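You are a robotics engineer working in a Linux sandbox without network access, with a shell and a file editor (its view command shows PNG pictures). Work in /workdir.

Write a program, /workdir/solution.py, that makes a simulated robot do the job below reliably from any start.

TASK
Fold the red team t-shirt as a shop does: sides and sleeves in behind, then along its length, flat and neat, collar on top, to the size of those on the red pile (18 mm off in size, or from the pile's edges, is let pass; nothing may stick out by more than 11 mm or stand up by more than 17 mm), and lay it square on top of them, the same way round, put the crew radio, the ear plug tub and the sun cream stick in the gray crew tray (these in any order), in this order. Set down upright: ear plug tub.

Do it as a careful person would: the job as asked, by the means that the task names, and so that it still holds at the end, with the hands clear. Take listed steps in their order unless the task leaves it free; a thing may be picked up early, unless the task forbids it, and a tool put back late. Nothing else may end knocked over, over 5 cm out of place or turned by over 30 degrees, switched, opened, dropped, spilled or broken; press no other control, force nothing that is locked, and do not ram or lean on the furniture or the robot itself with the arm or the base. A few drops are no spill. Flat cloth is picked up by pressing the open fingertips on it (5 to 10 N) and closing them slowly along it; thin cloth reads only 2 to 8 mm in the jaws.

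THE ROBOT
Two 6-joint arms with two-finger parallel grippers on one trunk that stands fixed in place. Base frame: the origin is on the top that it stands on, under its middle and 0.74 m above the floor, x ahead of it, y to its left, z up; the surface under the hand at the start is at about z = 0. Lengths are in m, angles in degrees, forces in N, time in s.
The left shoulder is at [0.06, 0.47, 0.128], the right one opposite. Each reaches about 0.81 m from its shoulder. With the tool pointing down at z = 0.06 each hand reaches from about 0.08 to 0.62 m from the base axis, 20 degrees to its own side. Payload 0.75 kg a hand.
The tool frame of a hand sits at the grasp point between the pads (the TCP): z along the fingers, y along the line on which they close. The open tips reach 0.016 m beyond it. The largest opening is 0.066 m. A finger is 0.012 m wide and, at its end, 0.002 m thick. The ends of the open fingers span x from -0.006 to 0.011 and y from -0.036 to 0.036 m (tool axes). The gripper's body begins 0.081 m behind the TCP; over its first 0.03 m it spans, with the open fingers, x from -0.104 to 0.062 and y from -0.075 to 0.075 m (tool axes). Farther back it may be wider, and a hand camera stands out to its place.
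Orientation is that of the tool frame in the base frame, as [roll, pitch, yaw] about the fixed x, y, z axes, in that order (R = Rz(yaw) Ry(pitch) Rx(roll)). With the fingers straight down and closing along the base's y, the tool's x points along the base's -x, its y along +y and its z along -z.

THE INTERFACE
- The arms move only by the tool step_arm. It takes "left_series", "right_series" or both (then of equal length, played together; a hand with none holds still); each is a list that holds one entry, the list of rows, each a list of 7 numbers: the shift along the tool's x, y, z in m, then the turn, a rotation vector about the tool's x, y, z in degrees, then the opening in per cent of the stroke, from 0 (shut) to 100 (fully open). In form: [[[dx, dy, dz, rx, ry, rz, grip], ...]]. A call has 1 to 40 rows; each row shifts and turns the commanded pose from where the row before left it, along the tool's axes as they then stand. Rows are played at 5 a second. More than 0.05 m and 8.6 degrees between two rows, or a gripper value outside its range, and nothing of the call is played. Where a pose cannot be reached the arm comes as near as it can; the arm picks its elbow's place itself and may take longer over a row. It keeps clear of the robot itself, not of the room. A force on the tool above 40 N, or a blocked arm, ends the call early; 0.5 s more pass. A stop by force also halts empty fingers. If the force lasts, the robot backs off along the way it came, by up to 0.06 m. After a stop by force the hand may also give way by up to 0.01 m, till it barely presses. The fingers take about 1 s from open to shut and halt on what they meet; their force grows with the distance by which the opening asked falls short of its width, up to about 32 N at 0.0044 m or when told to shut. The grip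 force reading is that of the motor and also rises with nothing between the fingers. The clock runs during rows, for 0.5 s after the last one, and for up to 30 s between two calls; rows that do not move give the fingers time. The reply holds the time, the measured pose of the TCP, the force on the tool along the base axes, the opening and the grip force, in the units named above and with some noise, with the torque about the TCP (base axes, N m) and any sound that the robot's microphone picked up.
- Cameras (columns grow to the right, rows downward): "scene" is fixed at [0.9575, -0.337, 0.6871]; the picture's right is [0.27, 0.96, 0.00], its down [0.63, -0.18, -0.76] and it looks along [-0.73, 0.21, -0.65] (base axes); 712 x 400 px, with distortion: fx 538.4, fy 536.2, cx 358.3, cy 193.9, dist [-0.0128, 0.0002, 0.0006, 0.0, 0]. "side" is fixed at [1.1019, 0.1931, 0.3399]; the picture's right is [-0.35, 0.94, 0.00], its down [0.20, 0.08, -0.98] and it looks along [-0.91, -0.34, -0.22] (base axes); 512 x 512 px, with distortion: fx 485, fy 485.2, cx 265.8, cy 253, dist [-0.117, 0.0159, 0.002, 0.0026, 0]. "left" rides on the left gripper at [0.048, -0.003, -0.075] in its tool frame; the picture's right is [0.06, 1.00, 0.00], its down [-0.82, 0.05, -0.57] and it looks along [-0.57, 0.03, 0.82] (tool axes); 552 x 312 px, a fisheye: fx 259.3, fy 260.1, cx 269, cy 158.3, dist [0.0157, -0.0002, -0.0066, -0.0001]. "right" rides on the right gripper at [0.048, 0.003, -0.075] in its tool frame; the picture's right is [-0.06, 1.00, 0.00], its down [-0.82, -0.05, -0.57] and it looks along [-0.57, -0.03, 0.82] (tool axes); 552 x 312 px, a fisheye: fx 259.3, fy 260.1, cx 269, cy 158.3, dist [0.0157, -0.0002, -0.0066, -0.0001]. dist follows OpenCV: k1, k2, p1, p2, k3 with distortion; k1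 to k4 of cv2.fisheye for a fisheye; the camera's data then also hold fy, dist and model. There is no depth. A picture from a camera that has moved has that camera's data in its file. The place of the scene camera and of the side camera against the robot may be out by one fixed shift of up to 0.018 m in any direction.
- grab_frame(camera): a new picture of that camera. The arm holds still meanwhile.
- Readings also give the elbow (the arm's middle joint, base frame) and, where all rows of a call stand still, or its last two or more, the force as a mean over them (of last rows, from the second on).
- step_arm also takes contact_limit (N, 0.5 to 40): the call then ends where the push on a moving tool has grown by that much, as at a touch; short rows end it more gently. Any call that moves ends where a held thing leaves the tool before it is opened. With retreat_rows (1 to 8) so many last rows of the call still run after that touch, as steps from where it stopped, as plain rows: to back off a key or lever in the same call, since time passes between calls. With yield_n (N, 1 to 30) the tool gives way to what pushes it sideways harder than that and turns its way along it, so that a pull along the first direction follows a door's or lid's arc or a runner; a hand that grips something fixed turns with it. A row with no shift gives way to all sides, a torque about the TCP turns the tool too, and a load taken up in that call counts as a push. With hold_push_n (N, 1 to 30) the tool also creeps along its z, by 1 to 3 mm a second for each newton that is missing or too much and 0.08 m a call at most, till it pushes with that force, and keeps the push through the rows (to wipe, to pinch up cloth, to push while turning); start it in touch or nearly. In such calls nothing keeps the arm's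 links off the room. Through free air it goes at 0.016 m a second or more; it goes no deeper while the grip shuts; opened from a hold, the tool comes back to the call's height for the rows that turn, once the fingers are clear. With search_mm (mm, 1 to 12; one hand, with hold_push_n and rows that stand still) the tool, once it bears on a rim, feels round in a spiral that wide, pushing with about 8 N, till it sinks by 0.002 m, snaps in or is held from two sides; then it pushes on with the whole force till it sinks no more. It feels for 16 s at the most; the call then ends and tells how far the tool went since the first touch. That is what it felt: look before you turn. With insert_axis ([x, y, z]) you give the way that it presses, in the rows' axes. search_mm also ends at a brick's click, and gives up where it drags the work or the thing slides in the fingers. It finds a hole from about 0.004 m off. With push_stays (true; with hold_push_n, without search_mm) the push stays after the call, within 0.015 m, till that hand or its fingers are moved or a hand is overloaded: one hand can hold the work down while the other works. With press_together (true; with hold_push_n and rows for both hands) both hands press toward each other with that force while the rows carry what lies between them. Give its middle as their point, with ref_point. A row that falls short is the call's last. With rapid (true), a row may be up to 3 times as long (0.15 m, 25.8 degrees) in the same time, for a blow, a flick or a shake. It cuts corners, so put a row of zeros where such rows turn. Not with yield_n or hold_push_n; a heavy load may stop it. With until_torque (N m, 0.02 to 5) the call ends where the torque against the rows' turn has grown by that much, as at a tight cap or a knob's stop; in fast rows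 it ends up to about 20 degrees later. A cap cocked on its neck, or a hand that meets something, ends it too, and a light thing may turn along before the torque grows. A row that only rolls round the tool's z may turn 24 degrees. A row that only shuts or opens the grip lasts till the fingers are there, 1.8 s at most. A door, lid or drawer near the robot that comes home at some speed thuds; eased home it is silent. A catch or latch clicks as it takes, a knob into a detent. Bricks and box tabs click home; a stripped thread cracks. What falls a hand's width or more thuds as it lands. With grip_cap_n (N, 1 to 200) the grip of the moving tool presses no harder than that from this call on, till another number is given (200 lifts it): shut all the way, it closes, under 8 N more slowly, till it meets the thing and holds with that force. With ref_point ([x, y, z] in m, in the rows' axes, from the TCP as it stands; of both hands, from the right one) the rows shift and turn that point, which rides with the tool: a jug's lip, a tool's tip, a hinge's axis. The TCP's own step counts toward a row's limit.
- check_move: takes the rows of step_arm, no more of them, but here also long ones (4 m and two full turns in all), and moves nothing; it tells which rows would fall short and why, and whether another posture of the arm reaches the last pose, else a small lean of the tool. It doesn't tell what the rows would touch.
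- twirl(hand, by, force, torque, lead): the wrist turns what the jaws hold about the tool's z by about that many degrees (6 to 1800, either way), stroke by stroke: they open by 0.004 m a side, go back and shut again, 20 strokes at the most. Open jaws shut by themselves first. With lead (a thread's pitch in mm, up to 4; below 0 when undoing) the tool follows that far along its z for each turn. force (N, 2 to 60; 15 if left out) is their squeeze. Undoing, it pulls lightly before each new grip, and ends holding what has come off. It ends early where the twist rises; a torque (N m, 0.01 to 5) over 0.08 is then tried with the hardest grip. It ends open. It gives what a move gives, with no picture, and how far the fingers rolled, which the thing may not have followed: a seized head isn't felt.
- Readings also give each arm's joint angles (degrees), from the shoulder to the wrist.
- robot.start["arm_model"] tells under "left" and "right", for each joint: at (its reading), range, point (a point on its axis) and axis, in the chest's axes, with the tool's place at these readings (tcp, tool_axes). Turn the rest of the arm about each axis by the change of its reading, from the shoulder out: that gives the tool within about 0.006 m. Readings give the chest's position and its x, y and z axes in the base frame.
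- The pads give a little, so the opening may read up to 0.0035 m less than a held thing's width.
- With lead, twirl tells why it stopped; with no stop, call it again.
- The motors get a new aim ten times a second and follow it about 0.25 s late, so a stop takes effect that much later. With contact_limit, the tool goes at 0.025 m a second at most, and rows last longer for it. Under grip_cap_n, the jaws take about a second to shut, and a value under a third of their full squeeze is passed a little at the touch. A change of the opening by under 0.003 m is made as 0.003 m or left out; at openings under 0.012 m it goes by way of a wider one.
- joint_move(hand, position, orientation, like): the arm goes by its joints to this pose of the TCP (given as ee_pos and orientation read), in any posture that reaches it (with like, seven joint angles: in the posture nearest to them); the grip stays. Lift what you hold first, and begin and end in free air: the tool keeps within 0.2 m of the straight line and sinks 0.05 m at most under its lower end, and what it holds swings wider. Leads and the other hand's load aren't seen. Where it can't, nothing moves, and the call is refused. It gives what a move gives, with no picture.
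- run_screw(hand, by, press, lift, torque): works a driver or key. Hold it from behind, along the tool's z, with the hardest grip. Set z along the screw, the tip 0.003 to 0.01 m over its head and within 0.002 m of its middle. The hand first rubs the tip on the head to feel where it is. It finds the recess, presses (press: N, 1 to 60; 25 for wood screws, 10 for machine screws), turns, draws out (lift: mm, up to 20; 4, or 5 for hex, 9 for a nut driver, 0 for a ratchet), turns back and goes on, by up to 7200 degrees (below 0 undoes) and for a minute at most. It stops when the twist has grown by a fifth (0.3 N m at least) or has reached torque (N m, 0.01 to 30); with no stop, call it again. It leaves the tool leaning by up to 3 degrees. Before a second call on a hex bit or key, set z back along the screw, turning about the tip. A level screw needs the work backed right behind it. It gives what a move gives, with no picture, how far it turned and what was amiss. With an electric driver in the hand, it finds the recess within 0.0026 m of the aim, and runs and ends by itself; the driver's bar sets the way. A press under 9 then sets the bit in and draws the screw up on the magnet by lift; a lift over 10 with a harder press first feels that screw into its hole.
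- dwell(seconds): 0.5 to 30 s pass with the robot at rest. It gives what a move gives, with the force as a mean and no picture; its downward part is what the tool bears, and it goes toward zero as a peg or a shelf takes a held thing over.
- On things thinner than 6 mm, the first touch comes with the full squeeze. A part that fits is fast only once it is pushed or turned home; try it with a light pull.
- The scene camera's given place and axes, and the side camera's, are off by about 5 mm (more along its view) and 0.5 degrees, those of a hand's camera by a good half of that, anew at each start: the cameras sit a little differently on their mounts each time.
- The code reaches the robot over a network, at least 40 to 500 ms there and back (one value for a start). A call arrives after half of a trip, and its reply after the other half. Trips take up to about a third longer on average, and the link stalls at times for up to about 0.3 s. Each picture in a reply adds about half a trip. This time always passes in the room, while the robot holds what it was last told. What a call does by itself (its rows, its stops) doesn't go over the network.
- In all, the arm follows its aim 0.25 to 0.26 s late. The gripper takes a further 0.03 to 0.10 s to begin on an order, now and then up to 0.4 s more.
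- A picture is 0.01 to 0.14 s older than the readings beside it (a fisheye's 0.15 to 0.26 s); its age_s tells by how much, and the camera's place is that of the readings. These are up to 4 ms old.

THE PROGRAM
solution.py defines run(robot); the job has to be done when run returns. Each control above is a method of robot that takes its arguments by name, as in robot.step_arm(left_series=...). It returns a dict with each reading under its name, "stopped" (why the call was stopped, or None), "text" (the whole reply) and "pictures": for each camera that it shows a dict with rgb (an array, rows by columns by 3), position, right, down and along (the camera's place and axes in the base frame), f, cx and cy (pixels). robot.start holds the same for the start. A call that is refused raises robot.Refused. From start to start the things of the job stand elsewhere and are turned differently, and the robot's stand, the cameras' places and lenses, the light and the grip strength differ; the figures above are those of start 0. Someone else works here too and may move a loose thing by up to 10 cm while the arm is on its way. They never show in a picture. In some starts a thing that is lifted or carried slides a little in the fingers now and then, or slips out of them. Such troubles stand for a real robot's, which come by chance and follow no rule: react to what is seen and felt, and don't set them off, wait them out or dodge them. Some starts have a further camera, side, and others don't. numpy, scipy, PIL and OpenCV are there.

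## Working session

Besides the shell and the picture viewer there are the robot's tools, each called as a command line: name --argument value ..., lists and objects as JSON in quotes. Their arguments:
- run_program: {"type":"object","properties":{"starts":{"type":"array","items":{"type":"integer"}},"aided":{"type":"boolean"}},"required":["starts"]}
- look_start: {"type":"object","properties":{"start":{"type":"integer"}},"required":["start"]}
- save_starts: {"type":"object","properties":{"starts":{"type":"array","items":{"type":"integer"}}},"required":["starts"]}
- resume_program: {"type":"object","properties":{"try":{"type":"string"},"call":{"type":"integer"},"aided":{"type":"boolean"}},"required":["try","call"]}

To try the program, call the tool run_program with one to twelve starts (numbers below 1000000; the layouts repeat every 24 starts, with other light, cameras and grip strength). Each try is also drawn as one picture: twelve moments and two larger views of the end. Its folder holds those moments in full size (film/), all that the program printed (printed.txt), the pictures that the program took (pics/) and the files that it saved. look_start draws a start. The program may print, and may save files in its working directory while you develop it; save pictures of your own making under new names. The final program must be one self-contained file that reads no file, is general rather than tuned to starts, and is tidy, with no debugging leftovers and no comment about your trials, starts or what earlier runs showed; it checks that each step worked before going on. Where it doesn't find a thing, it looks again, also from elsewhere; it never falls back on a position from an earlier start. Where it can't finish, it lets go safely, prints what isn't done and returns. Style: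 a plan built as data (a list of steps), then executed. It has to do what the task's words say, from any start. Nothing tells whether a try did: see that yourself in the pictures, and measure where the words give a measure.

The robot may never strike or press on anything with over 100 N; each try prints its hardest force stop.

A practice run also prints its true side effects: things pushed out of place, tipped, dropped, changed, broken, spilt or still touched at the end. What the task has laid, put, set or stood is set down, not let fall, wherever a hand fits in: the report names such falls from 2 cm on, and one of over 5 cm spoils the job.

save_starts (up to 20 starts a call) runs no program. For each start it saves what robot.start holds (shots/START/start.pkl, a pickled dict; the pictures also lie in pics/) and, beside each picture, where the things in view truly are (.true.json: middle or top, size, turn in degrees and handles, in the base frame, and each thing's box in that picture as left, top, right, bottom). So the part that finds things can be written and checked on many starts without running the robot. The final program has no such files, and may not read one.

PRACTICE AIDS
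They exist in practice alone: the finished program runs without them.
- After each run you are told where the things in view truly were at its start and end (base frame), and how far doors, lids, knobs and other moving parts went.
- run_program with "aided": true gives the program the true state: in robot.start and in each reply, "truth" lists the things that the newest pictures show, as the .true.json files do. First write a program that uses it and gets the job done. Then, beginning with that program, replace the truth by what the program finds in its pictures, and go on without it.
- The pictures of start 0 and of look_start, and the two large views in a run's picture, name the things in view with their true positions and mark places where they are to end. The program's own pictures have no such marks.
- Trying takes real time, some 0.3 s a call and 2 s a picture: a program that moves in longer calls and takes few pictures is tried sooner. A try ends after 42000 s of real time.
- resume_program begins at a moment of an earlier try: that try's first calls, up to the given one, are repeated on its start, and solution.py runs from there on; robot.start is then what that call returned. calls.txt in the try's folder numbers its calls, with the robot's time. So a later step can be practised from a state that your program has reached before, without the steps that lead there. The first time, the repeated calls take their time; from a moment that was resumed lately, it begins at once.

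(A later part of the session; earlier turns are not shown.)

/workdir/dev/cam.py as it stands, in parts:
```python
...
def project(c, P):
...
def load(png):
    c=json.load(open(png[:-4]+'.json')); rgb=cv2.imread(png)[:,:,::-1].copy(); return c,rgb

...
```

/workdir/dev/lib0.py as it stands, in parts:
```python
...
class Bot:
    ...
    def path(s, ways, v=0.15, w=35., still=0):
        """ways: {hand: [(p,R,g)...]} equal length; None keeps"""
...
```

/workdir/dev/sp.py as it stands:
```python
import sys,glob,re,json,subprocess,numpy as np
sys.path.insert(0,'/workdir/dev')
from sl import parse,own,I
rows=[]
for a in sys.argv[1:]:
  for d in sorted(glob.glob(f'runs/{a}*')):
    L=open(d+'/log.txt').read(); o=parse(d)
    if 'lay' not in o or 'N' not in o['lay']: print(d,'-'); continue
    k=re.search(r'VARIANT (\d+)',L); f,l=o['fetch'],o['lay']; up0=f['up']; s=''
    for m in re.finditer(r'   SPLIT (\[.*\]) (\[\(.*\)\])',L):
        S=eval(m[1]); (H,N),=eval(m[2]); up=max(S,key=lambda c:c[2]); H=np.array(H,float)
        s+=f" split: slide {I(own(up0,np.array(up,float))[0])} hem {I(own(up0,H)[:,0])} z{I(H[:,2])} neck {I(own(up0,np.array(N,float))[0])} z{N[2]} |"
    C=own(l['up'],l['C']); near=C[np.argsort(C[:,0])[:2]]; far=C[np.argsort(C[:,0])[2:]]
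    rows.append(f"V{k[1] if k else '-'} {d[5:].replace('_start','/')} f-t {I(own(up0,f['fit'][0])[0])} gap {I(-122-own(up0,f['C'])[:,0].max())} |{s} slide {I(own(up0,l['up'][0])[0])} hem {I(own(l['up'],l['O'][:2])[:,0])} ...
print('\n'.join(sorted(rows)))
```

run_program --starts '[180,181,182,183,184,185,186,187,188,189,190,191]' --aided true

```text
start 180: the program ran to its end; ended at 547 s after 247 calls; force stops 0; side effects: none; picture: runs/072_start180/film.png
truly, at the start (base frame, m): red team t-shirt middle [0.321, 0.05, 0.002], its own corners (two of the hem, then the upper outer ends) [[0.581, -0.132, 0.002], [0.581, 0.232, 0.003], [0.194, 0.324, 0.003], [0.194, -0.224, 0.003]], the middle of its top edge [0.097, 0.05, 0.002], 100% lying open; crew radio middle [0.506, -0.24, 0.015], turned 97.0 degrees; gray crew tray top [0.335, -0.35, 0.004], turned 90.0 degrees; ear plug tub middle [0.471, -0.339, 0.023], turned 81.0 degrees; sun cream stick middle [0.522, -0.433, 0.035], turned 108.0 degrees; folded team t-shirt middle [0.402, 0.454, 0.031], turned 88.0 degrees; folded team t-shirt middle [0.404, 0.453, 0.01], turned 85.0 degrees; gray crew tray middle [0.335, -0.35, 0.015], turned 90.0 degrees
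truly, at the end (base frame, m): red team t-shirt middle [0.42, 0.458, 0.052], its own corners (two of the hem, then the upper outer ends) [[0.295, 0.416, 0.052], [0.305, 0.516, 0.051], [0.354, 0.423, 0.054], [0.375, 0.498, 0.049]], the middle of its top edge [0.306, 0.438, 0.05], 29% lying open; crew radio middle [0.32, -0.32, 0.019], turned 89.0 degrees; gray crew tray top [0.335, -0.35, 0.004], turned 90.0 degrees; ear plug tub middle [0.377, -0.396, 0.027], turned 121.0 degrees; sun cream stick middle [0.289, -0.401, 0.039], turned 119.0 degrees; folded team t-shirt middle [0.407, 0.458, 0.031], turned 91.0 degrees; gray crew tray middle [0.335, -0.35, 0.015], turned 90.0 degrees; folded team t-shirt middle [0.404, 0.458, 0.01], turned 90.0 degrees
   STOP 84 step_arm stopped in row 9 (left hand): the held thing left the tool; the commanded pose is now the measured one | time_s: 163.4 left_ee_pos: [0.3456, 0.1271, 0.0202] left_orientation: [176.8, 33.8, 86.6] left_ft_force: [0.0, 0.2, 3.1] left_wrist_torque: [0.03, -0.03, -0.05] left_width: 0.0151 left_grip_force: 0.0 left_joint angles: [39.5, 17.9, 0.0, 116.2, 51.0, 32.3, -93.9] left_elbow: [0.175, 0.3751, 0.3949] 
== end t=544 real=1396 call=247

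start 181: the program ran to its end; ended at 434 s after 227 calls; force stops 0; side effects: none; picture: runs/072_start181/film.png
truly, at the start (base frame, m): red team t-shirt middle [0.371, 0.05, 0.002], its own corners (two of the hem, then the upper outer ends) [[0.631, -0.132, 0.002], [0.631, 0.232, 0.003], [0.244, 0.324, 0.003], [0.244, -0.224, 0.003]], the middle of its top edge [0.147, 0.05, 0.002], 100% lying open; crew radio middle [0.547, -0.202, 0.015], turned 97.0 degrees; gray crew tray top [0.385, -0.35, 0.004], turned 90.0 degrees; ear plug tub middle [0.565, -0.281, 0.023], turned 67.0 degrees; sun cream stick middle [0.557, -0.417, 0.035], turned 105.0 degrees; gray crew tray middle [0.385, -0.35, 0.015], turned 90.0 degrees
truly, at the end (base frame, m): red team t-shirt middle [0.476, 0.43, 0.051], its own corners (two of the hem, then the upper outer ends) [[0.352, 0.393, 0.052], [0.36, 0.474, 0.056], [0.421, 0.387, 0.055], [0.442, 0.473, 0.051]], the middle of its top edge [0.362, 0.422, 0.049], 28% lying open; crew radio middle [0.368, -0.319, 0.019], turned 90.0 degrees; gray crew tray top [0.385, -0.35, 0.004], turned 90.0 degrees; ear plug tub middle [0.425, -0.394, 0.027], turned 8.0 degrees; sun cream stick middle [0.339, -0.399, 0.039], turned 115.0 degrees; gray crew tray middle [0.385, -0.35, 0.015], turned 90.0 degrees; folded team t-shirt middle [0.469, 0.434, 0.031], turned 88.0 degrees; folded team t-shirt middle [0.474, 0.433, 0.01], turned 86.0 degrees
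== end t=432 real=1144 call=227

start 182: the program ran to its end; ended at 455 s after 268 calls; force stops 0; side effects: none; picture: runs/072_start182/film.png
truly, at the start (base frame, m): red team t-shirt middle [0.321, 0.0, 0.002], its own corners (two of the hem, then the upper outer ends) [[0.581, -0.182, 0.002], [0.581, 0.182, 0.003], [0.194, 0.274, 0.003], [0.194, -0.274, 0.003]], the middle of its top edge [0.097, 0.0, 0.002], 100% lying open; crew radio middle [0.389, -0.239, 0.015], turned 91.0 degrees; gray crew tray top [0.335, -0.4, 0.004], turned 90.0 degrees; ear plug tub middle [0.55, -0.398, 0.023], turned 118.0 degrees; sun cream stick middle [0.525, -0.329, 0.035], turned 122.0 degrees; gray crew tray middle [0.335, -0.4, 0.015], turned 90.0 degrees
truly, at the end (base frame, m): red team t-shirt middle [0.37, 0.43, 0.053], its own corners (two of the hem, then the upper outer ends) [[0.26, 0.356, 0.049], [0.257, 0.434, 0.057], [0.342, 0.357, 0.056], [0.319, 0.461, 0.05]], the middle of its top edge [0.258, 0.383, 0.051], 28% lying open; crew radio middle [0.32, -0.371, 0.019], turned 90.0 degrees; gray crew tray top [0.335, -0.4, 0.004], turned 90.0 degrees; ear plug tub middle [0.376, -0.447, 0.027], turned 159.0 degrees; sun cream stick middle [0.289, -0.451, 0.039], turned 162.0 degrees; folded team t-shirt middle [0.357, 0.427, 0.031], turned 111.0 degrees; folded team t-shirt middle [0.355, 0.424, 0.01], turned 110.0 degrees; gray crew tray middle [0.335, -0.4, 0.015], turned 90.0 degrees
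== end t=454 real=1251 call=268

start 183: the program ran to its end; ended at 429 s after 257 calls; force stops 0; side effects: none; picture: runs/072_start183/film.png
truly, at the start (base frame, m): red team t-shirt middle [0.371, 0.05, 0.002], its own corners (two of the hem, then the upper outer ends) [[0.631, -0.132, 0.002], [0.631, 0.232, 0.003], [0.244, 0.324, 0.003], [0.244, -0.224, 0.003]], the middle of its top edge [0.147, 0.05, 0.002], 100% lying open; crew radio middle [0.566, -0.198, 0.015], turned 71.0 degrees; gray crew tray top [0.385, -0.35, 0.004], turned 90.0 degrees; ear plug tub middle [0.586, -0.372, 0.023], turned 115.0 degrees; sun cream stick middle [0.516, -0.395, 0.035], turned 90.0 degrees; folded team t-shirt middle [0.414, 0.472, 0.031], turned 95.0 degrees; folded team t-shirt middle [0.414, 0.466, 0.01], turned 92.0 degrees; gray crew tray middle [0.385, -0.35, 0.015], turned 90.0 degrees
truly, at the end (base frame, m): red team t-shirt middle [0.417, 0.478, 0.051], its own corners (two of the hem, then the upper outer ends) [[0.3, 0.388, 0.051], [0.296, 0.524, 0.051], [0.348, 0.446, 0.048], [0.367, 0.5, 0.047]], the middle of its top edge [0.298, 0.467, 0.05], 30% lying open; crew radio middle [0.367, -0.317, 0.019], turned 90.0 degrees; gray crew tray top [0.385, -0.35, 0.004], turned 90.0 degrees; ear plug tub middle [0.425, -0.393, 0.027], turned 104.0 degrees; sun cream stick middle [0.336, -0.396, 0.039], turned 98.0 degrees; folded team t-shirt middle [0.411, 0.476, 0.031], turned 98.0 degrees; gray crew tray middle [0.385, -0.35, 0.015], turned 90.0 degrees; folded team t-shirt middle [0.407, 0.47, 0.01], turned 96.0 degrees
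== end t=429 real=1285 call=257

start 184: the program ran to its end; ended at 488 s after 251 calls; force stops 0; side effects: none; picture: runs/072_start184/film.png
truly, at the start (base frame, m): red team t-shirt middle [0.321, 0.05, 0.002], its own corners (two of the hem, then the upper outer ends) [[0.581, -0.132, 0.002], [0.581, 0.232, 0.003], [0.194, 0.324, 0.003], [0.194, -0.224, 0.003]], the middle of its top edge [0.097, 0.05, 0.002], 100% lying open; crew radio middle [0.372, -0.196, 0.015], turned 69.0 degrees; gray crew tray top [0.335, -0.35, 0.004], turned 90.0 degrees; ear plug tub middle [0.492, -0.316, 0.023], turned 80.0 degrees; sun cream stick middle [0.476, -0.453, 0.035], turned 111.0 degrees; gray crew tray middle [0.335, -0.35, 0.015], turned 90.0 degrees
truly, at the end (base frame, m): red team t-shirt middle [0.389, 0.485, 0.052], its own corners (two of the hem, then the upper outer ends) [[0.258, 0.462, 0.051], [0.281, 0.549, 0.052], [0.319, 0.46, 0.054], [0.359, 0.538, 0.051]], the middle of its top edge [0.276, 0.503, 0.049], 28% lying open; crew radio middle [0.318, -0.321, 0.019], turned 90.0 degrees; gray crew tray top [0.335, -0.35, 0.004], turned 90.0 degrees; ear plug tub middle [0.378, -0.397, 0.027], turned 70.0 degrees; sun cream stick middle [0.291, -0.4, 0.039], turned 121.0 degrees; folded team t-shirt middle [0.384, 0.49, 0.031], turned 77.0 degrees; gray crew tray middle [0.335, -0.35, 0.015], turned 90.0 degrees; folded team t-shirt middle [0.385, 0.497, 0.01], turned 76.0 degrees
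   STOP 136 step_arm stopped in row 7 (left hand): the held thing left the tool; the commanded pose is now the measured one | time_s: 250.1 left_ee_pos: [0.3147, 0.1214, 0.0246] left_orientation: [177.7, 33.4, 85.7] left_ft_force: [-1.4, 1.4, 3.9] left_wrist_torque: [0.1, -0.11, 0.0] left_width: 0.0172 left_grip_force: 2.4 left_joint angles: [43.1, 15.1, 0.0, 119.6, 50.8, 31.4, -91.6] left_elbow: [0.159, 0.377, 0.402] righ
== end t=486 real=1312 call=251

start 185: the program ran to its end; ended at 452 s after 242 calls; force stops 0; side effects: none; picture: runs/072_start185/film.png
truly, at the start (base frame, m): red team t-shirt middle [0.321, 0.05, 0.002], its own corners (two of the hem, then the upper outer ends) [[0.581, -0.132, 0.002], [0.581, 0.232, 0.003], [0.194, 0.324, 0.003], [0.194, -0.224, 0.003]], the middle of its top edge [0.097, 0.05, 0.002], 100% lying open; crew radio middle [0.422, -0.208, 0.015], turned 80.0 degrees; gray crew tray top [0.335, -0.35, 0.004], turned 90.0 degrees; ear plug tub middle [0.53, -0.242, 0.023], turned 66.0 degrees; sun cream stick middle [0.476, -0.404, 0.035], turned 100.0 degrees; folded team t-shirt middle [0.35, 0.502, 0.031], turned 109.0 degrees; folded team t-shirt middle [0.352, 0.493, 0.01], turned 106.0 degrees; gray crew tray middle [0.335, -0.35, 0.015], turned 90.0 degrees
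truly, at the end (base frame, m): red team t-shirt middle [0.353, 0.507, 0.051], its own corners (two of the hem, then the upper outer ends) [[0.256, 0.414, 0.051], [0.226, 0.504, 0.052], [0.316, 0.458, 0.054], [0.3, 0.533, 0.051]], the middle of its top edge [0.242, 0.468, 0.05], 30% lying open; crew radio middle [0.318, -0.319, 0.019], turned 90.0 degrees; gray crew tray top [0.335, -0.35, 0.004], turned 90.0 degrees; ear plug tub middle [0.377, -0.395, 0.027], turned 106.0 degrees; sun cream stick middle [0.288, -0.399, 0.039], turned 110.0 degrees; folded team t-shirt middle [0.349, 0.506, 0.031], turned 111.0 degrees; gray crew tray middle [0.335, -0.35, 0.015], turned 90.0 degrees; folded team t-shirt middle [0.347, 0.501, 0.01], turned 109.0 degrees
   STOP 136 step_arm stopped in row 7 (right hand): the held thing left the tool; the commanded pose is now the measured one | time_s: 239.9 left_ee_pos: [0.3319, 0.1226, 0.0275] left_orientation: [179.0, 35.2, 89.8] left_ft_force: [-0.2, 0.7, 3.5] left_wrist_torque: [0.08, -0.03, 0.01] left_width: 0.0196 left_grip_force: 0.7 left_joint angles: [40.8, 16.1, 0.0, 118.1, 53.3, 32.1, -92.1] left_elbow: [0.1661, 0.3778, 0.4001]
== end t=451 real=1320 call=242

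start 186: the program ran to its end; ended at 465 s after 241 calls; force stops 0; side effects: none; picture: runs/072_start186/film.png
truly, at the start (base frame, m): red team t-shirt middle [0.321, 0.0, 0.002], its own corners (two of the hem, then the upper outer ends) [[0.581, -0.182, 0.002], [0.581, 0.182, 0.003], [0.194, 0.274, 0.003], [0.194, -0.274, 0.003]], the middle of its top edge [0.097, 0.0, 0.002], 100% lying open; crew radio middle [0.463, -0.238, 0.015], turned 105.0 degrees; gray crew tray top [0.335, -0.4, 0.004], turned 90.0 degrees; ear plug tub middle [0.528, -0.411, 0.023], turned 65.0 degrees; sun cream stick middle [0.464, -0.324, 0.035], turned 81.0 degrees; folded team t-shirt middle [0.405, 0.422, 0.031], turned 77.0 degrees; folded team t-shirt middle [0.407, 0.423, 0.01], turned 74.0 degrees; gray crew tray middle [0.335, -0.4, 0.015], turned 90.0 degrees
truly, at the end (base frame, m): red team t-shirt middle [0.414, 0.423, 0.052], its own corners (two of the hem, then the upper outer ends) [[0.298, 0.412, 0.051], [0.305, 0.485, 0.05], [0.337, 0.393, 0.055], [0.372, 0.462, 0.05]], the middle of its top edge [0.303, 0.458, 0.05], 28% lying open; crew radio middle [0.319, -0.37, 0.019], turned 90.0 degrees; gray crew tray top [0.335, -0.4, 0.004], turned 90.0 degrees; ear plug tub middle [0.376, -0.446, 0.027], turned 56.0 degrees; sun cream stick middle [0.287, -0.45, 0.039], turned 61.0 degrees; folded team t-shirt middle [0.409, 0.425, 0.031], turned 76.0 degrees; gray crew tray middle [0.335, -0.4, 0.015], turned 90.0 degrees; folded team t-shirt middle [0.407, 0.433, 0.01], turned 77.0 degrees
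   STOP 131 step_arm stopped in row 7 (right hand): the held thing left the tool; the commanded pose is now the measured one | time_s: 238.1 left_ee_pos: [0.3282, 0.0982, 0.0276] left_orientation: [-179.8, 35.4, 91.8] left_ft_force: [0.1, 0.0, 2.8] left_wrist_torque: [0.06, -0.09, 0.09] left_width: 0.0194 left_grip_force: 0.7 left_joint angles: [44.0, 18.0, 0.0, 115.0, 52.2, 31.0, -86.4] left_elbow: [0.1671, 0.3661, 0.3949]
== end t=463 real=1253 call=241

start 187: the program ran to its end; ended at 450 s after 248 calls; force stops 0; side effects: none; picture: runs/072_start187/film.png
truly, at the start (base frame, m): red team t-shirt middle [0.371, 0.05, 0.002], its own corners (two of the hem, then the upper outer ends) [[0.631, -0.132, 0.002], [0.631, 0.232, 0.003], [0.244, 0.324, 0.003], [0.244, -0.224, 0.003]], the middle of its top edge [0.147, 0.05, 0.002], 100% lying open; crew radio middle [0.562, -0.198, 0.015], turned 100.0 degrees; gray crew tray top [0.385, -0.35, 0.004], turned 90.0 degrees; ear plug tub middle [0.589, -0.319, 0.023], turned 123.0 degrees; sun cream stick middle [0.559, -0.413, 0.035], turned 108.0 degrees; folded team t-shirt middle [0.381, 0.474, 0.031], turned 97.0 degrees; folded team t-shirt middle [0.38, 0.466, 0.01], turned 94.0 degrees; gray crew tray middle [0.385, -0.35, 0.015], turned 90.0 degrees
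truly, at the end (base frame, m): red team t-shirt middle [0.399, 0.483, 0.051], its own corners (two of the hem, then the upper outer ends) [[0.283, 0.411, 0.051], [0.271, 0.525, 0.052], [0.333, 0.45, 0.047], [0.36, 0.492, 0.047]], the middle of its top edge [0.29, 0.46, 0.048], 30% lying open; crew radio middle [0.367, -0.319, 0.019], turned 91.0 degrees; gray crew tray top [0.385, -0.35, 0.004], turned 90.0 degrees; ear plug tub middle [0.426, -0.396, 0.027], turned 113.0 degrees; sun cream stick middle [0.339, -0.398, 0.039], turned 119.0 degrees; folded team t-shirt middle [0.389, 0.48, 0.031], turned 98.0 degrees; folded team t-shirt middle [0.386, 0.473, 0.01], turned 97.0 degrees; gray crew tray middle [0.385, -0.35, 0.015], turned 90.0 degrees
   STOP 90 step_arm stopped in row 9 (right hand): the held thing left the tool; the commanded pose is now the measured one | time_s: 139.0 left_ee_pos: [0.3394, 0.1249, 0.0274] left_orientation: [-174.3, 35.8, 98.7] left_ft_force: [0.0, -0.1, 3.8] left_wrist_torque: [0.07, -0.09, -0.03] left_width: 0.0154 left_grip_force: 0.4 left_joint angles: [38.9, 17.2, 0.0, 116.7, 54.8, 34.7, -87.5] left_elbow: [0.173, 0.3781, 0.3972
== end t=449 real=1350 call=248

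start 188: the program ran to its end; ended at 506 s after 247 calls; force stops 0; side effects: none; picture: runs/072_start188/film.png
truly, at the start (base frame, m): red team t-shirt middle [0.321, 0.1, 0.002], its own corners (two of the hem, then the upper outer ends) [[0.581, -0.082, 0.002], [0.581, 0.282, 0.003], [0.194, 0.374, 0.003], [0.194, -0.174, 0.003]], the middle of its top edge [0.097, 0.1, 0.002], 100% lying open; crew radio middle [0.508, -0.21, 0.015], turned 91.0 degrees; gray crew tray top [0.335, -0.3, 0.004], turned 90.0 degrees; ear plug tub middle [0.491, -0.293, 0.023], turned 87.0 degrees; sun cream stick middle [0.391, -0.425, 0.035], turned 86.0 degrees; folded team t-shirt middle [0.329, 0.533, 0.031], turned 114.0 degrees; folded team t-shirt middle [0.332, 0.529, 0.01], turned 111.0 degrees; gray crew tray middle [0.335, -0.3, 0.015], turned 90.0 degrees
truly, at the end (base frame, m): red team t-shirt middle [0.336, 0.542, 0.051], its own corners (two of the hem, then the upper outer ends) [[0.235, 0.462, 0.05], [0.21, 0.532, 0.052], [0.299, 0.488, 0.054], [0.272, 0.561, 0.051]], the middle of its top edge [0.235, 0.497, 0.048], 29% lying open; crew radio middle [0.317, -0.269, 0.019], turned 91.0 degrees; gray crew tray top [0.335, -0.3, 0.004], turned 90.0 degrees; ear plug tub middle [0.376, -0.341, 0.027], turned 107.0 degrees; sun cream stick middle [0.284, -0.349, 0.039], turned 27.0 degrees; folded team t-shirt middle [0.325, 0.538, 0.031], turned 114.0 degrees; gray crew tray middle [0.335, -0.3, 0.015], turned 90.0 degrees; folded team t-shirt middle [0.324, 0.537, 0.01], turned 114.0 degrees
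   STOP 84 step_arm stopped in row 9 (left hand): the held thing left the tool; the commanded pose is now the measured one | time_s: 144.2 left_ee_pos: [0.3384, 0.1266, 0.0232] left_orientation: [-178.4, 34.7, 92.3] left_ft_force: [-3.4, 1.3, 1.5] left_wrist_torque: [0.02, -0.15, 0.14] left_width: 0.015 left_grip_force: 0.6 left_joint angles: [39.4, 17.4, 0.0, 116.8, 52.5, 34.0, -90.5] left_elbow: [0.1731, 0.3771, 0.3961]
== end t=503 real=1398 call=247

start 189: the program ran to its end; ended at 412 s after 228 calls; force stops 0; side effects: none; picture: runs/072_start189/film.png
truly, at the start (base frame, m): red team t-shirt middle [0.321, 0.05, 0.002], its own corners (two of the hem, then the upper outer ends) [[0.581, -0.132, 0.002], [0.581, 0.232, 0.003], [0.194, 0.324, 0.003], [0.194, -0.224, 0.003]], the middle of its top edge [0.097, 0.05, 0.002], 100% lying open; crew radio middle [0.514, -0.242, 0.015], turned 125.0 degrees; gray crew tray top [0.335, -0.35, 0.004], turned 90.0 degrees; ear plug tub middle [0.507, -0.368, 0.023], turned 59.0 degrees; sun cream stick middle [0.541, -0.437, 0.035], turned 115.0 degrees; gray crew tray middle [0.335, -0.35, 0.015], turned 90.0 degrees
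truly, at the end (base frame, m): red team t-shirt middle [0.425, 0.474, 0.054], its own corners (two of the hem, then the upper outer ends) [[0.322, 0.382, 0.056], [0.305, 0.506, 0.046], [0.377, 0.446, 0.061], [0.377, 0.513, 0.047]], the middle of its top edge [0.307, 0.44, 0.053], 29% lying open; crew radio middle [0.32, -0.321, 0.019], turned 90.0 degrees; gray crew tray top [0.335, -0.35, 0.004], turned 90.0 degrees; ear plug tub middle [0.376, -0.395, 0.027], turned 49.0 degrees; sun cream stick middle [0.29, -0.4, 0.039], turned 145.0 degrees; gray crew tray middle [0.335, -0.35, 0.015], turned 90.0 degrees; folded team t-shirt middle [0.42, 0.485, 0.031], turned 102.0 degrees; folded team t-shirt middle [0.414, 0.476, 0.01], turned 102.0 degrees
== end t=410 real=1065 call=228

start 190: the program ran to its end; ended at 449 s after 254 calls; force stops 0; side effects: none; picture: runs/072_start190/film.png
truly, at the start (base frame, m): red team t-shirt middle [0.371, 0.05, 0.002], its own corners (two of the hem, then the upper outer ends) [[0.631, -0.132, 0.002], [0.631, 0.232, 0.003], [0.244, 0.324, 0.003], [0.244, -0.224, 0.003]], the middle of its top edge [0.147, 0.05, 0.002], 100% lying open; crew radio middle [0.521, -0.218, 0.015], turned 91.0 degrees; gray crew tray top [0.385, -0.35, 0.004], turned 90.0 degrees; ear plug tub middle [0.531, -0.315, 0.023], turned 84.0 degrees; sun cream stick middle [0.542, -0.429, 0.035], turned 81.0 degrees; gray crew tray middle [0.385, -0.35, 0.015], turned 90.0 degrees
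truly, at the end (base frame, m): red team t-shirt middle [0.394, 0.484, 0.052], its own corners (two of the hem, then the upper outer ends) [[0.286, 0.423, 0.049], [0.263, 0.503, 0.05], [0.347, 0.427, 0.055], [0.342, 0.523, 0.051]], the middle of its top edge [0.284, 0.453, 0.049], 27% lying open; crew radio middle [0.368, -0.321, 0.019], turned 91.0 degrees; gray crew tray top [0.385, -0.35, 0.004], turned 90.0 degrees; ear plug tub middle [0.426, -0.397, 0.027], turned 105.0 degrees; sun cream stick middle [0.339, -0.402, 0.039], turned 91.0 degrees; folded team t-shirt middle [0.395, 0.481, 0.031], turned 103.0 degrees; folded team t-shirt middle [0.386, 0.474, 0.01], turned 103.0 degrees; gray crew tray middle [0.385, -0.35, 0.015], turned 90.0 degrees
== end t=448 real=1199 call=254

start 191: the program ran to its end; ended at 443 s after 255 calls; force stops 0; side effects: none; picture: runs/072_start191/film.png
truly, at the start (base frame, m): red team t-shirt middle [0.371, 0.1, 0.002], its own corners (two of the hem, then the upper outer ends) [[0.631, -0.082, 0.002], [0.631, 0.282, 0.003], [0.244, 0.374, 0.003], [0.244, -0.174, 0.003]], the middle of its top edge [0.147, 0.1, 0.002], 100% lying open; crew radio middle [0.563, -0.211, 0.015], turned 76.0 degrees; gray crew tray top [0.385, -0.3, 0.004], turned 90.0 degrees; ear plug tub middle [0.532, -0.333, 0.023], turned 113.0 degrees; sun cream stick middle [0.547, -0.407, 0.035], turned 64.0 degrees; gray crew tray middle [0.385, -0.3, 0.015], turned 90.0 degrees
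truly, at the end (base frame, m): red team t-shirt middle [0.441, 0.528, 0.052], its own corners (two of the hem, then the upper outer ends) [[0.328, 0.447, 0.051], [0.314, 0.54, 0.052], [0.403, 0.468, 0.06], [0.376, 0.529, 0.047]], the middle of its top edge [0.332, 0.506, 0.048], 29% lying open; crew radio middle [0.369, -0.268, 0.019], turned 90.0 degrees; gray crew tray top [0.385, -0.3, 0.004], turned 90.0 degrees; ear plug tub middle [0.426, -0.343, 0.027], turned 103.0 degrees; sun cream stick middle [0.337, -0.347, 0.039], turned 33.0 degrees; gray crew tray middle [0.385, -0.3, 0.015], turned 90.0 degrees; folded team t-shirt middle [0.438, 0.522, 0.031], turned 106.0 degrees; folded team t-shirt middle [0.437, 0.516, 0.01], turned 106.0 degrees
   STOP 90 step_arm stopped in row 9 (right hand): the held thing left the tool; the commanded pose is now the measured one | time_s: 132.0 left_ee_pos: [0.3363, 0.1209, 0.0206] left_orientation: [176.2, 33.8, 87.3] left_ft_force: [0.1, 0.5, 3.0] left_wrist_torque: [0.04, -0.03, -0.03] left_width: 0.0129 left_grip_force: 2.4 left_joint angles: [41.5, 17.1, 0.0, 117.5, 51.5, 29.9, -92.3] left_elbow: [0.169, 0.3741, 0.397] r
== end t=442 real=1304 call=255
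```

```bash
cd /workdir; python3 dev/sp.py 072 | cut -c1-300; grep -H "Not done" runs/072*/log.txt | cut -c1-200; python3 dev/sl.py 072 | sed 's/fit-true.*| slide/ slide/' | cut -c1-200
```

```text
V0 072/180 f-t -2 gap 17 | slide 0 hem [-112,-101] z[52,51] neck [-100,-20] far [121,127] v [-99,117] [-104,93] w 216 top 0.089
V0 072/182 f-t 4 gap 42 | slide 0 hem [-115,-91] z[49,57] neck [-107,-8] far [119,130] v [-111,109] [-93,86] w 220 top 0.076
V0 072/184 f-t -2 gap 28 | slide 0 hem [-117,-114] z[51,52] neck [-109,-13] far [119,122] v [-109,99] [-98,86] w 208 top 0.073
V0 072/186 f-t 2 gap 22 | slide 0 hem [-105,-115] z[51,51] neck [-111,6] far [116,125] v [-103,108] [-102,85] w 211 top 0.071
V0 072/188 f-t 4 gap 21 | slide 0 hem [-114,-109] z[51,52] neck [-99,-2] far [113,122] v [-102,107] [-104,93] w 209 top 0.074
V0 072/190 f-t 0 gap 51 | slide 16 hem [-118,-124] z[49,50] neck [-115,-4] far [106,113] v [-101,112] [-96,92] w 213 top 0.076
V1 072/181 f-t 7 gap 37 | slide 0 hem [-117,-110] z[52,56] neck [-106,-16] far [116,117] v [-103,109] [-111,99] w 212 top 0.082
V1 072/183 f-t 8 gap 31 | slide 0 hem [-123,-107] z[51,51] neck [-113,6] far [115,126] v [-113,132] [-104,88] w 245 top 0.075
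V1 072/185 f-t 4 gap 10 | slide 0 hem [-119,-115] z[51,52] neck [-113,1] far [118,120] v [-110,107] [-99,98] w 217 top 0.068
V1 072/187 f-t 8 gap 37 | slide 1 hem [-115,-111] z[51,52] neck [-102,-7] far [122,124] v [-110,114] [-99,100] w 224 top 0.073
V1 072/189 f-t 2 gap 12 | slide 2 hem [-117,-108] z[56,46] neck [-120,-20] far [116,117] v [-122,107] [-106,96] w 229 top 0.077
V1 072/191 f-t -2 gap 29 | slide 0 hem [-126,-114] z[51,52] neck [-106,13] far [100,123] v [-91,119] [-98,97] w 209 top 0.071
072/180  slide 1 shear [3,0] neck [-101,-18] far [119,127] v [-103,119] top 0.087
072/181  slide 0 shear [-5,1] neck [-107,-16] far [117,117] v [-111,108] top 0.074
072/182  slide 1 shear [3,2] neck [-108,-6] far [118,130] v [-95,112] top 0.075
072/183  slide 0 shear [5,6] neck [-113,7] far [115,126] v [-112,129] top 0.074
072/184  slide -1 shear [1,-7] neck [-108,-12] far [117,122] v [-108,99] top 0.073
072/185  slide 0 shear [4,4] neck [-114,3] far [117,121] v [-110,109] top 0.069
072/186  slide 0 shear [4,-7] neck [-111,6] far [117,124] v [-103,108] top 0.071
072/187  slide 0 shear [4,7] neck [-101,-6] far [121,122] v [-109,115] top 0.072
072/188  slide 0 shear [1,1] neck [-99,-1] far [113,123] v [-104,108] top 0.073
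072/189  slide 1 shear [8,8] neck [-120,-21] far [115,116] v [-123,106] top 0.077
072/190  slide 15 shear [10,5] neck [-114,-2] far [107,111] v [-99,114] top 0.076
072/191  slide 0 shear [3,5] neck [-106,14] far [99,122] v [-98,119] top 0.071
```

```bash
cd /workdir; ls runs | tail -14
python3 dev/tl.py 072_start180 072_start181 072_start183 072_start189 072_start190 072_start191
```

```text
071_start178
071_start179
072_start180
072_start181
072_start182
072_start183
072_start184
072_start185
072_start186
072_start187
072_start188
072_start189
072_start190
072_start191
```

View /workdir/view/a.png

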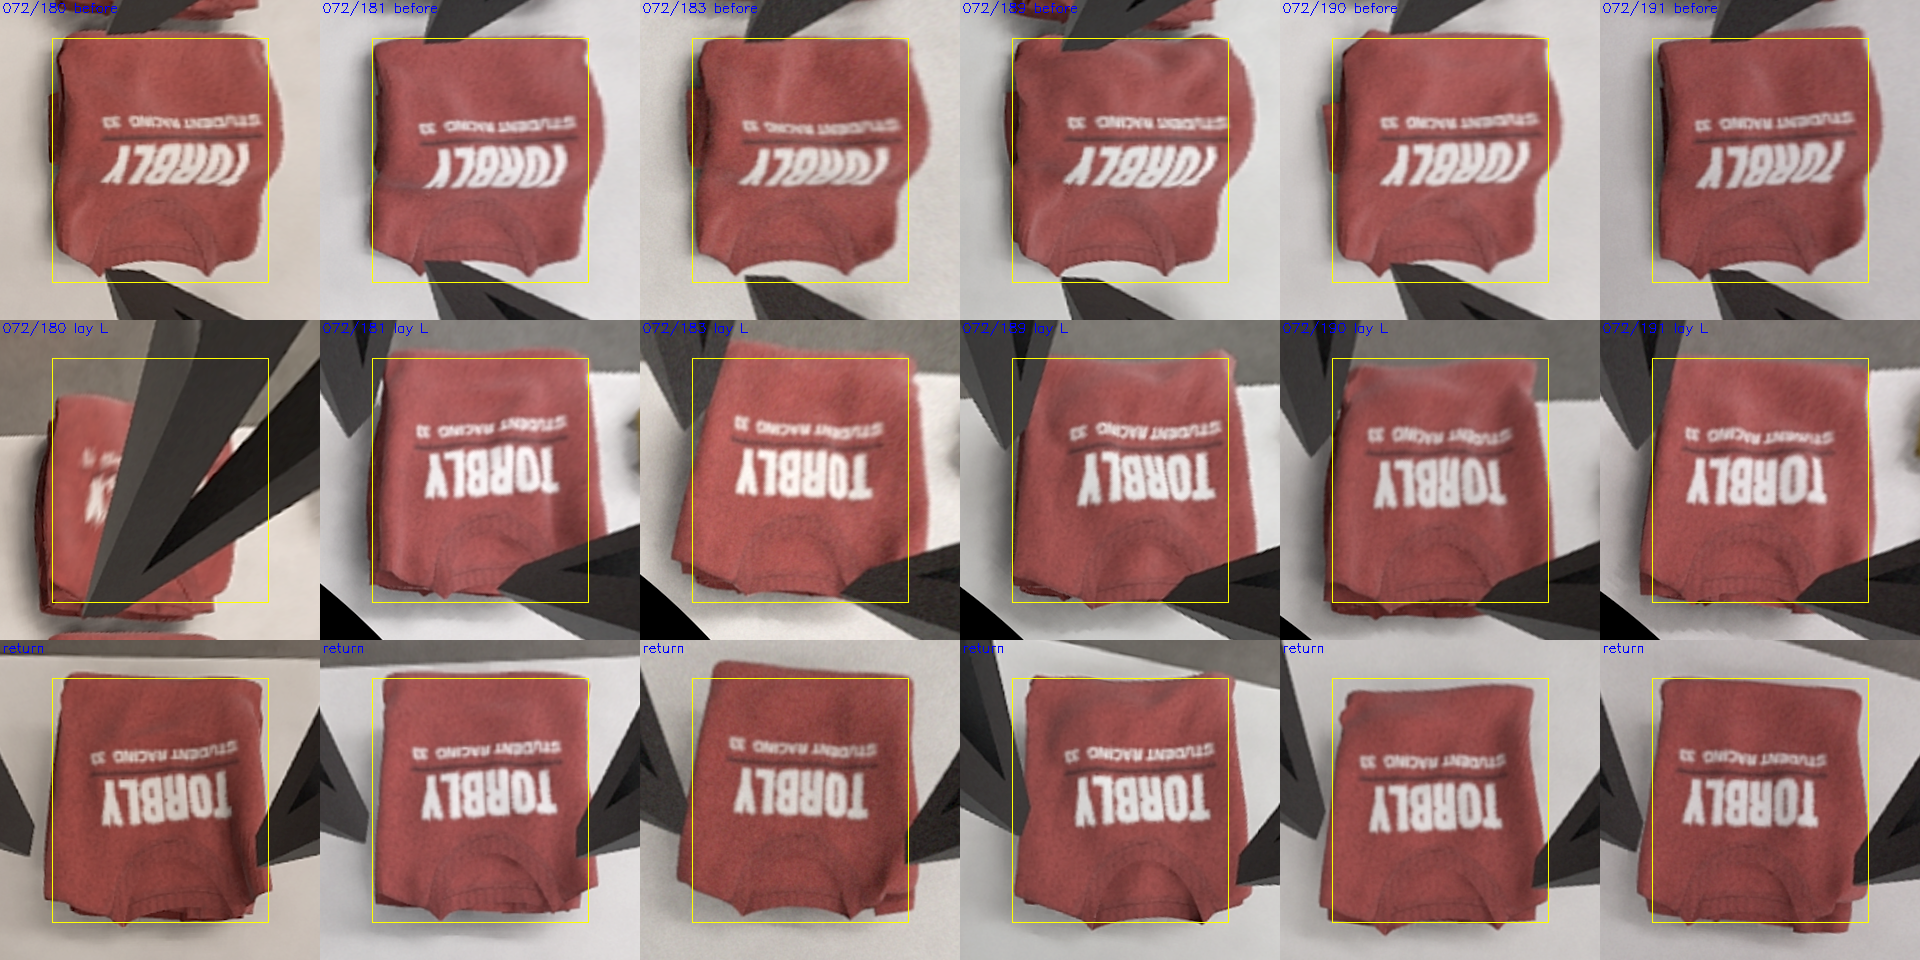

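```bash
cd /workdir; python3 - <<'E'
import pickle,cv2,numpy as np,sys
sys.path.insert(0,'dev')
from cam import project
rows=[]
for d in ['072_start180','070_start148','072_start181','072_start185']:
    V=pickle.load(open(f'runs/{d}/lay.pkl','rb'))
    t=[t for t in V[-1]['truth'] if t['name']=='red team t-shirt'][0]
    hs=[c for c in V if c['name'] in('left','right')][-2:]+[c for c in V if c['name'] in('scene','side')][-2:]
    if hs[-1]['name']=='scene': hs=hs[:2]+[hs[-1],hs[-1]]
    row=[]
    for c in hs:
        P=np.array([[t['centre'][0]+a,t['centre'][1]+b,z] for a in(-.14,.14) for b in (-.13,.13) for z in (0,.08)])
        p=project(c,P); lo=np.maximum(p.min(0).astype(int),0); hi=p.max(0).astype(int)
        im=c['rgb'][lo[1]:hi[1],lo[0]:hi[0],::-1]; k=min(460/im.shape[1],300/im.shape[0]); im=cv2.resize(im,None,fx=k,fy=k,interpolation=cv2.INTER_CUBIC)
        im=np.clip(255*(im/255.)**0.7,0,255).astype(np.uint8); C=np.zeros((300,460,3),np.uint8); C[:im.shape[0],:im.shape[1]]=im[:300,:460]
        cv2.putText(C,f"{d} {c['name']} {t['top_z']}",(2,12),0,0.45,(255,255,0),1); row.append(C)
    rows.append(np.hstack(row))
cv2.imwrite('view/a.png',np.vstack(rows))
E
```

```text
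(no output)
```

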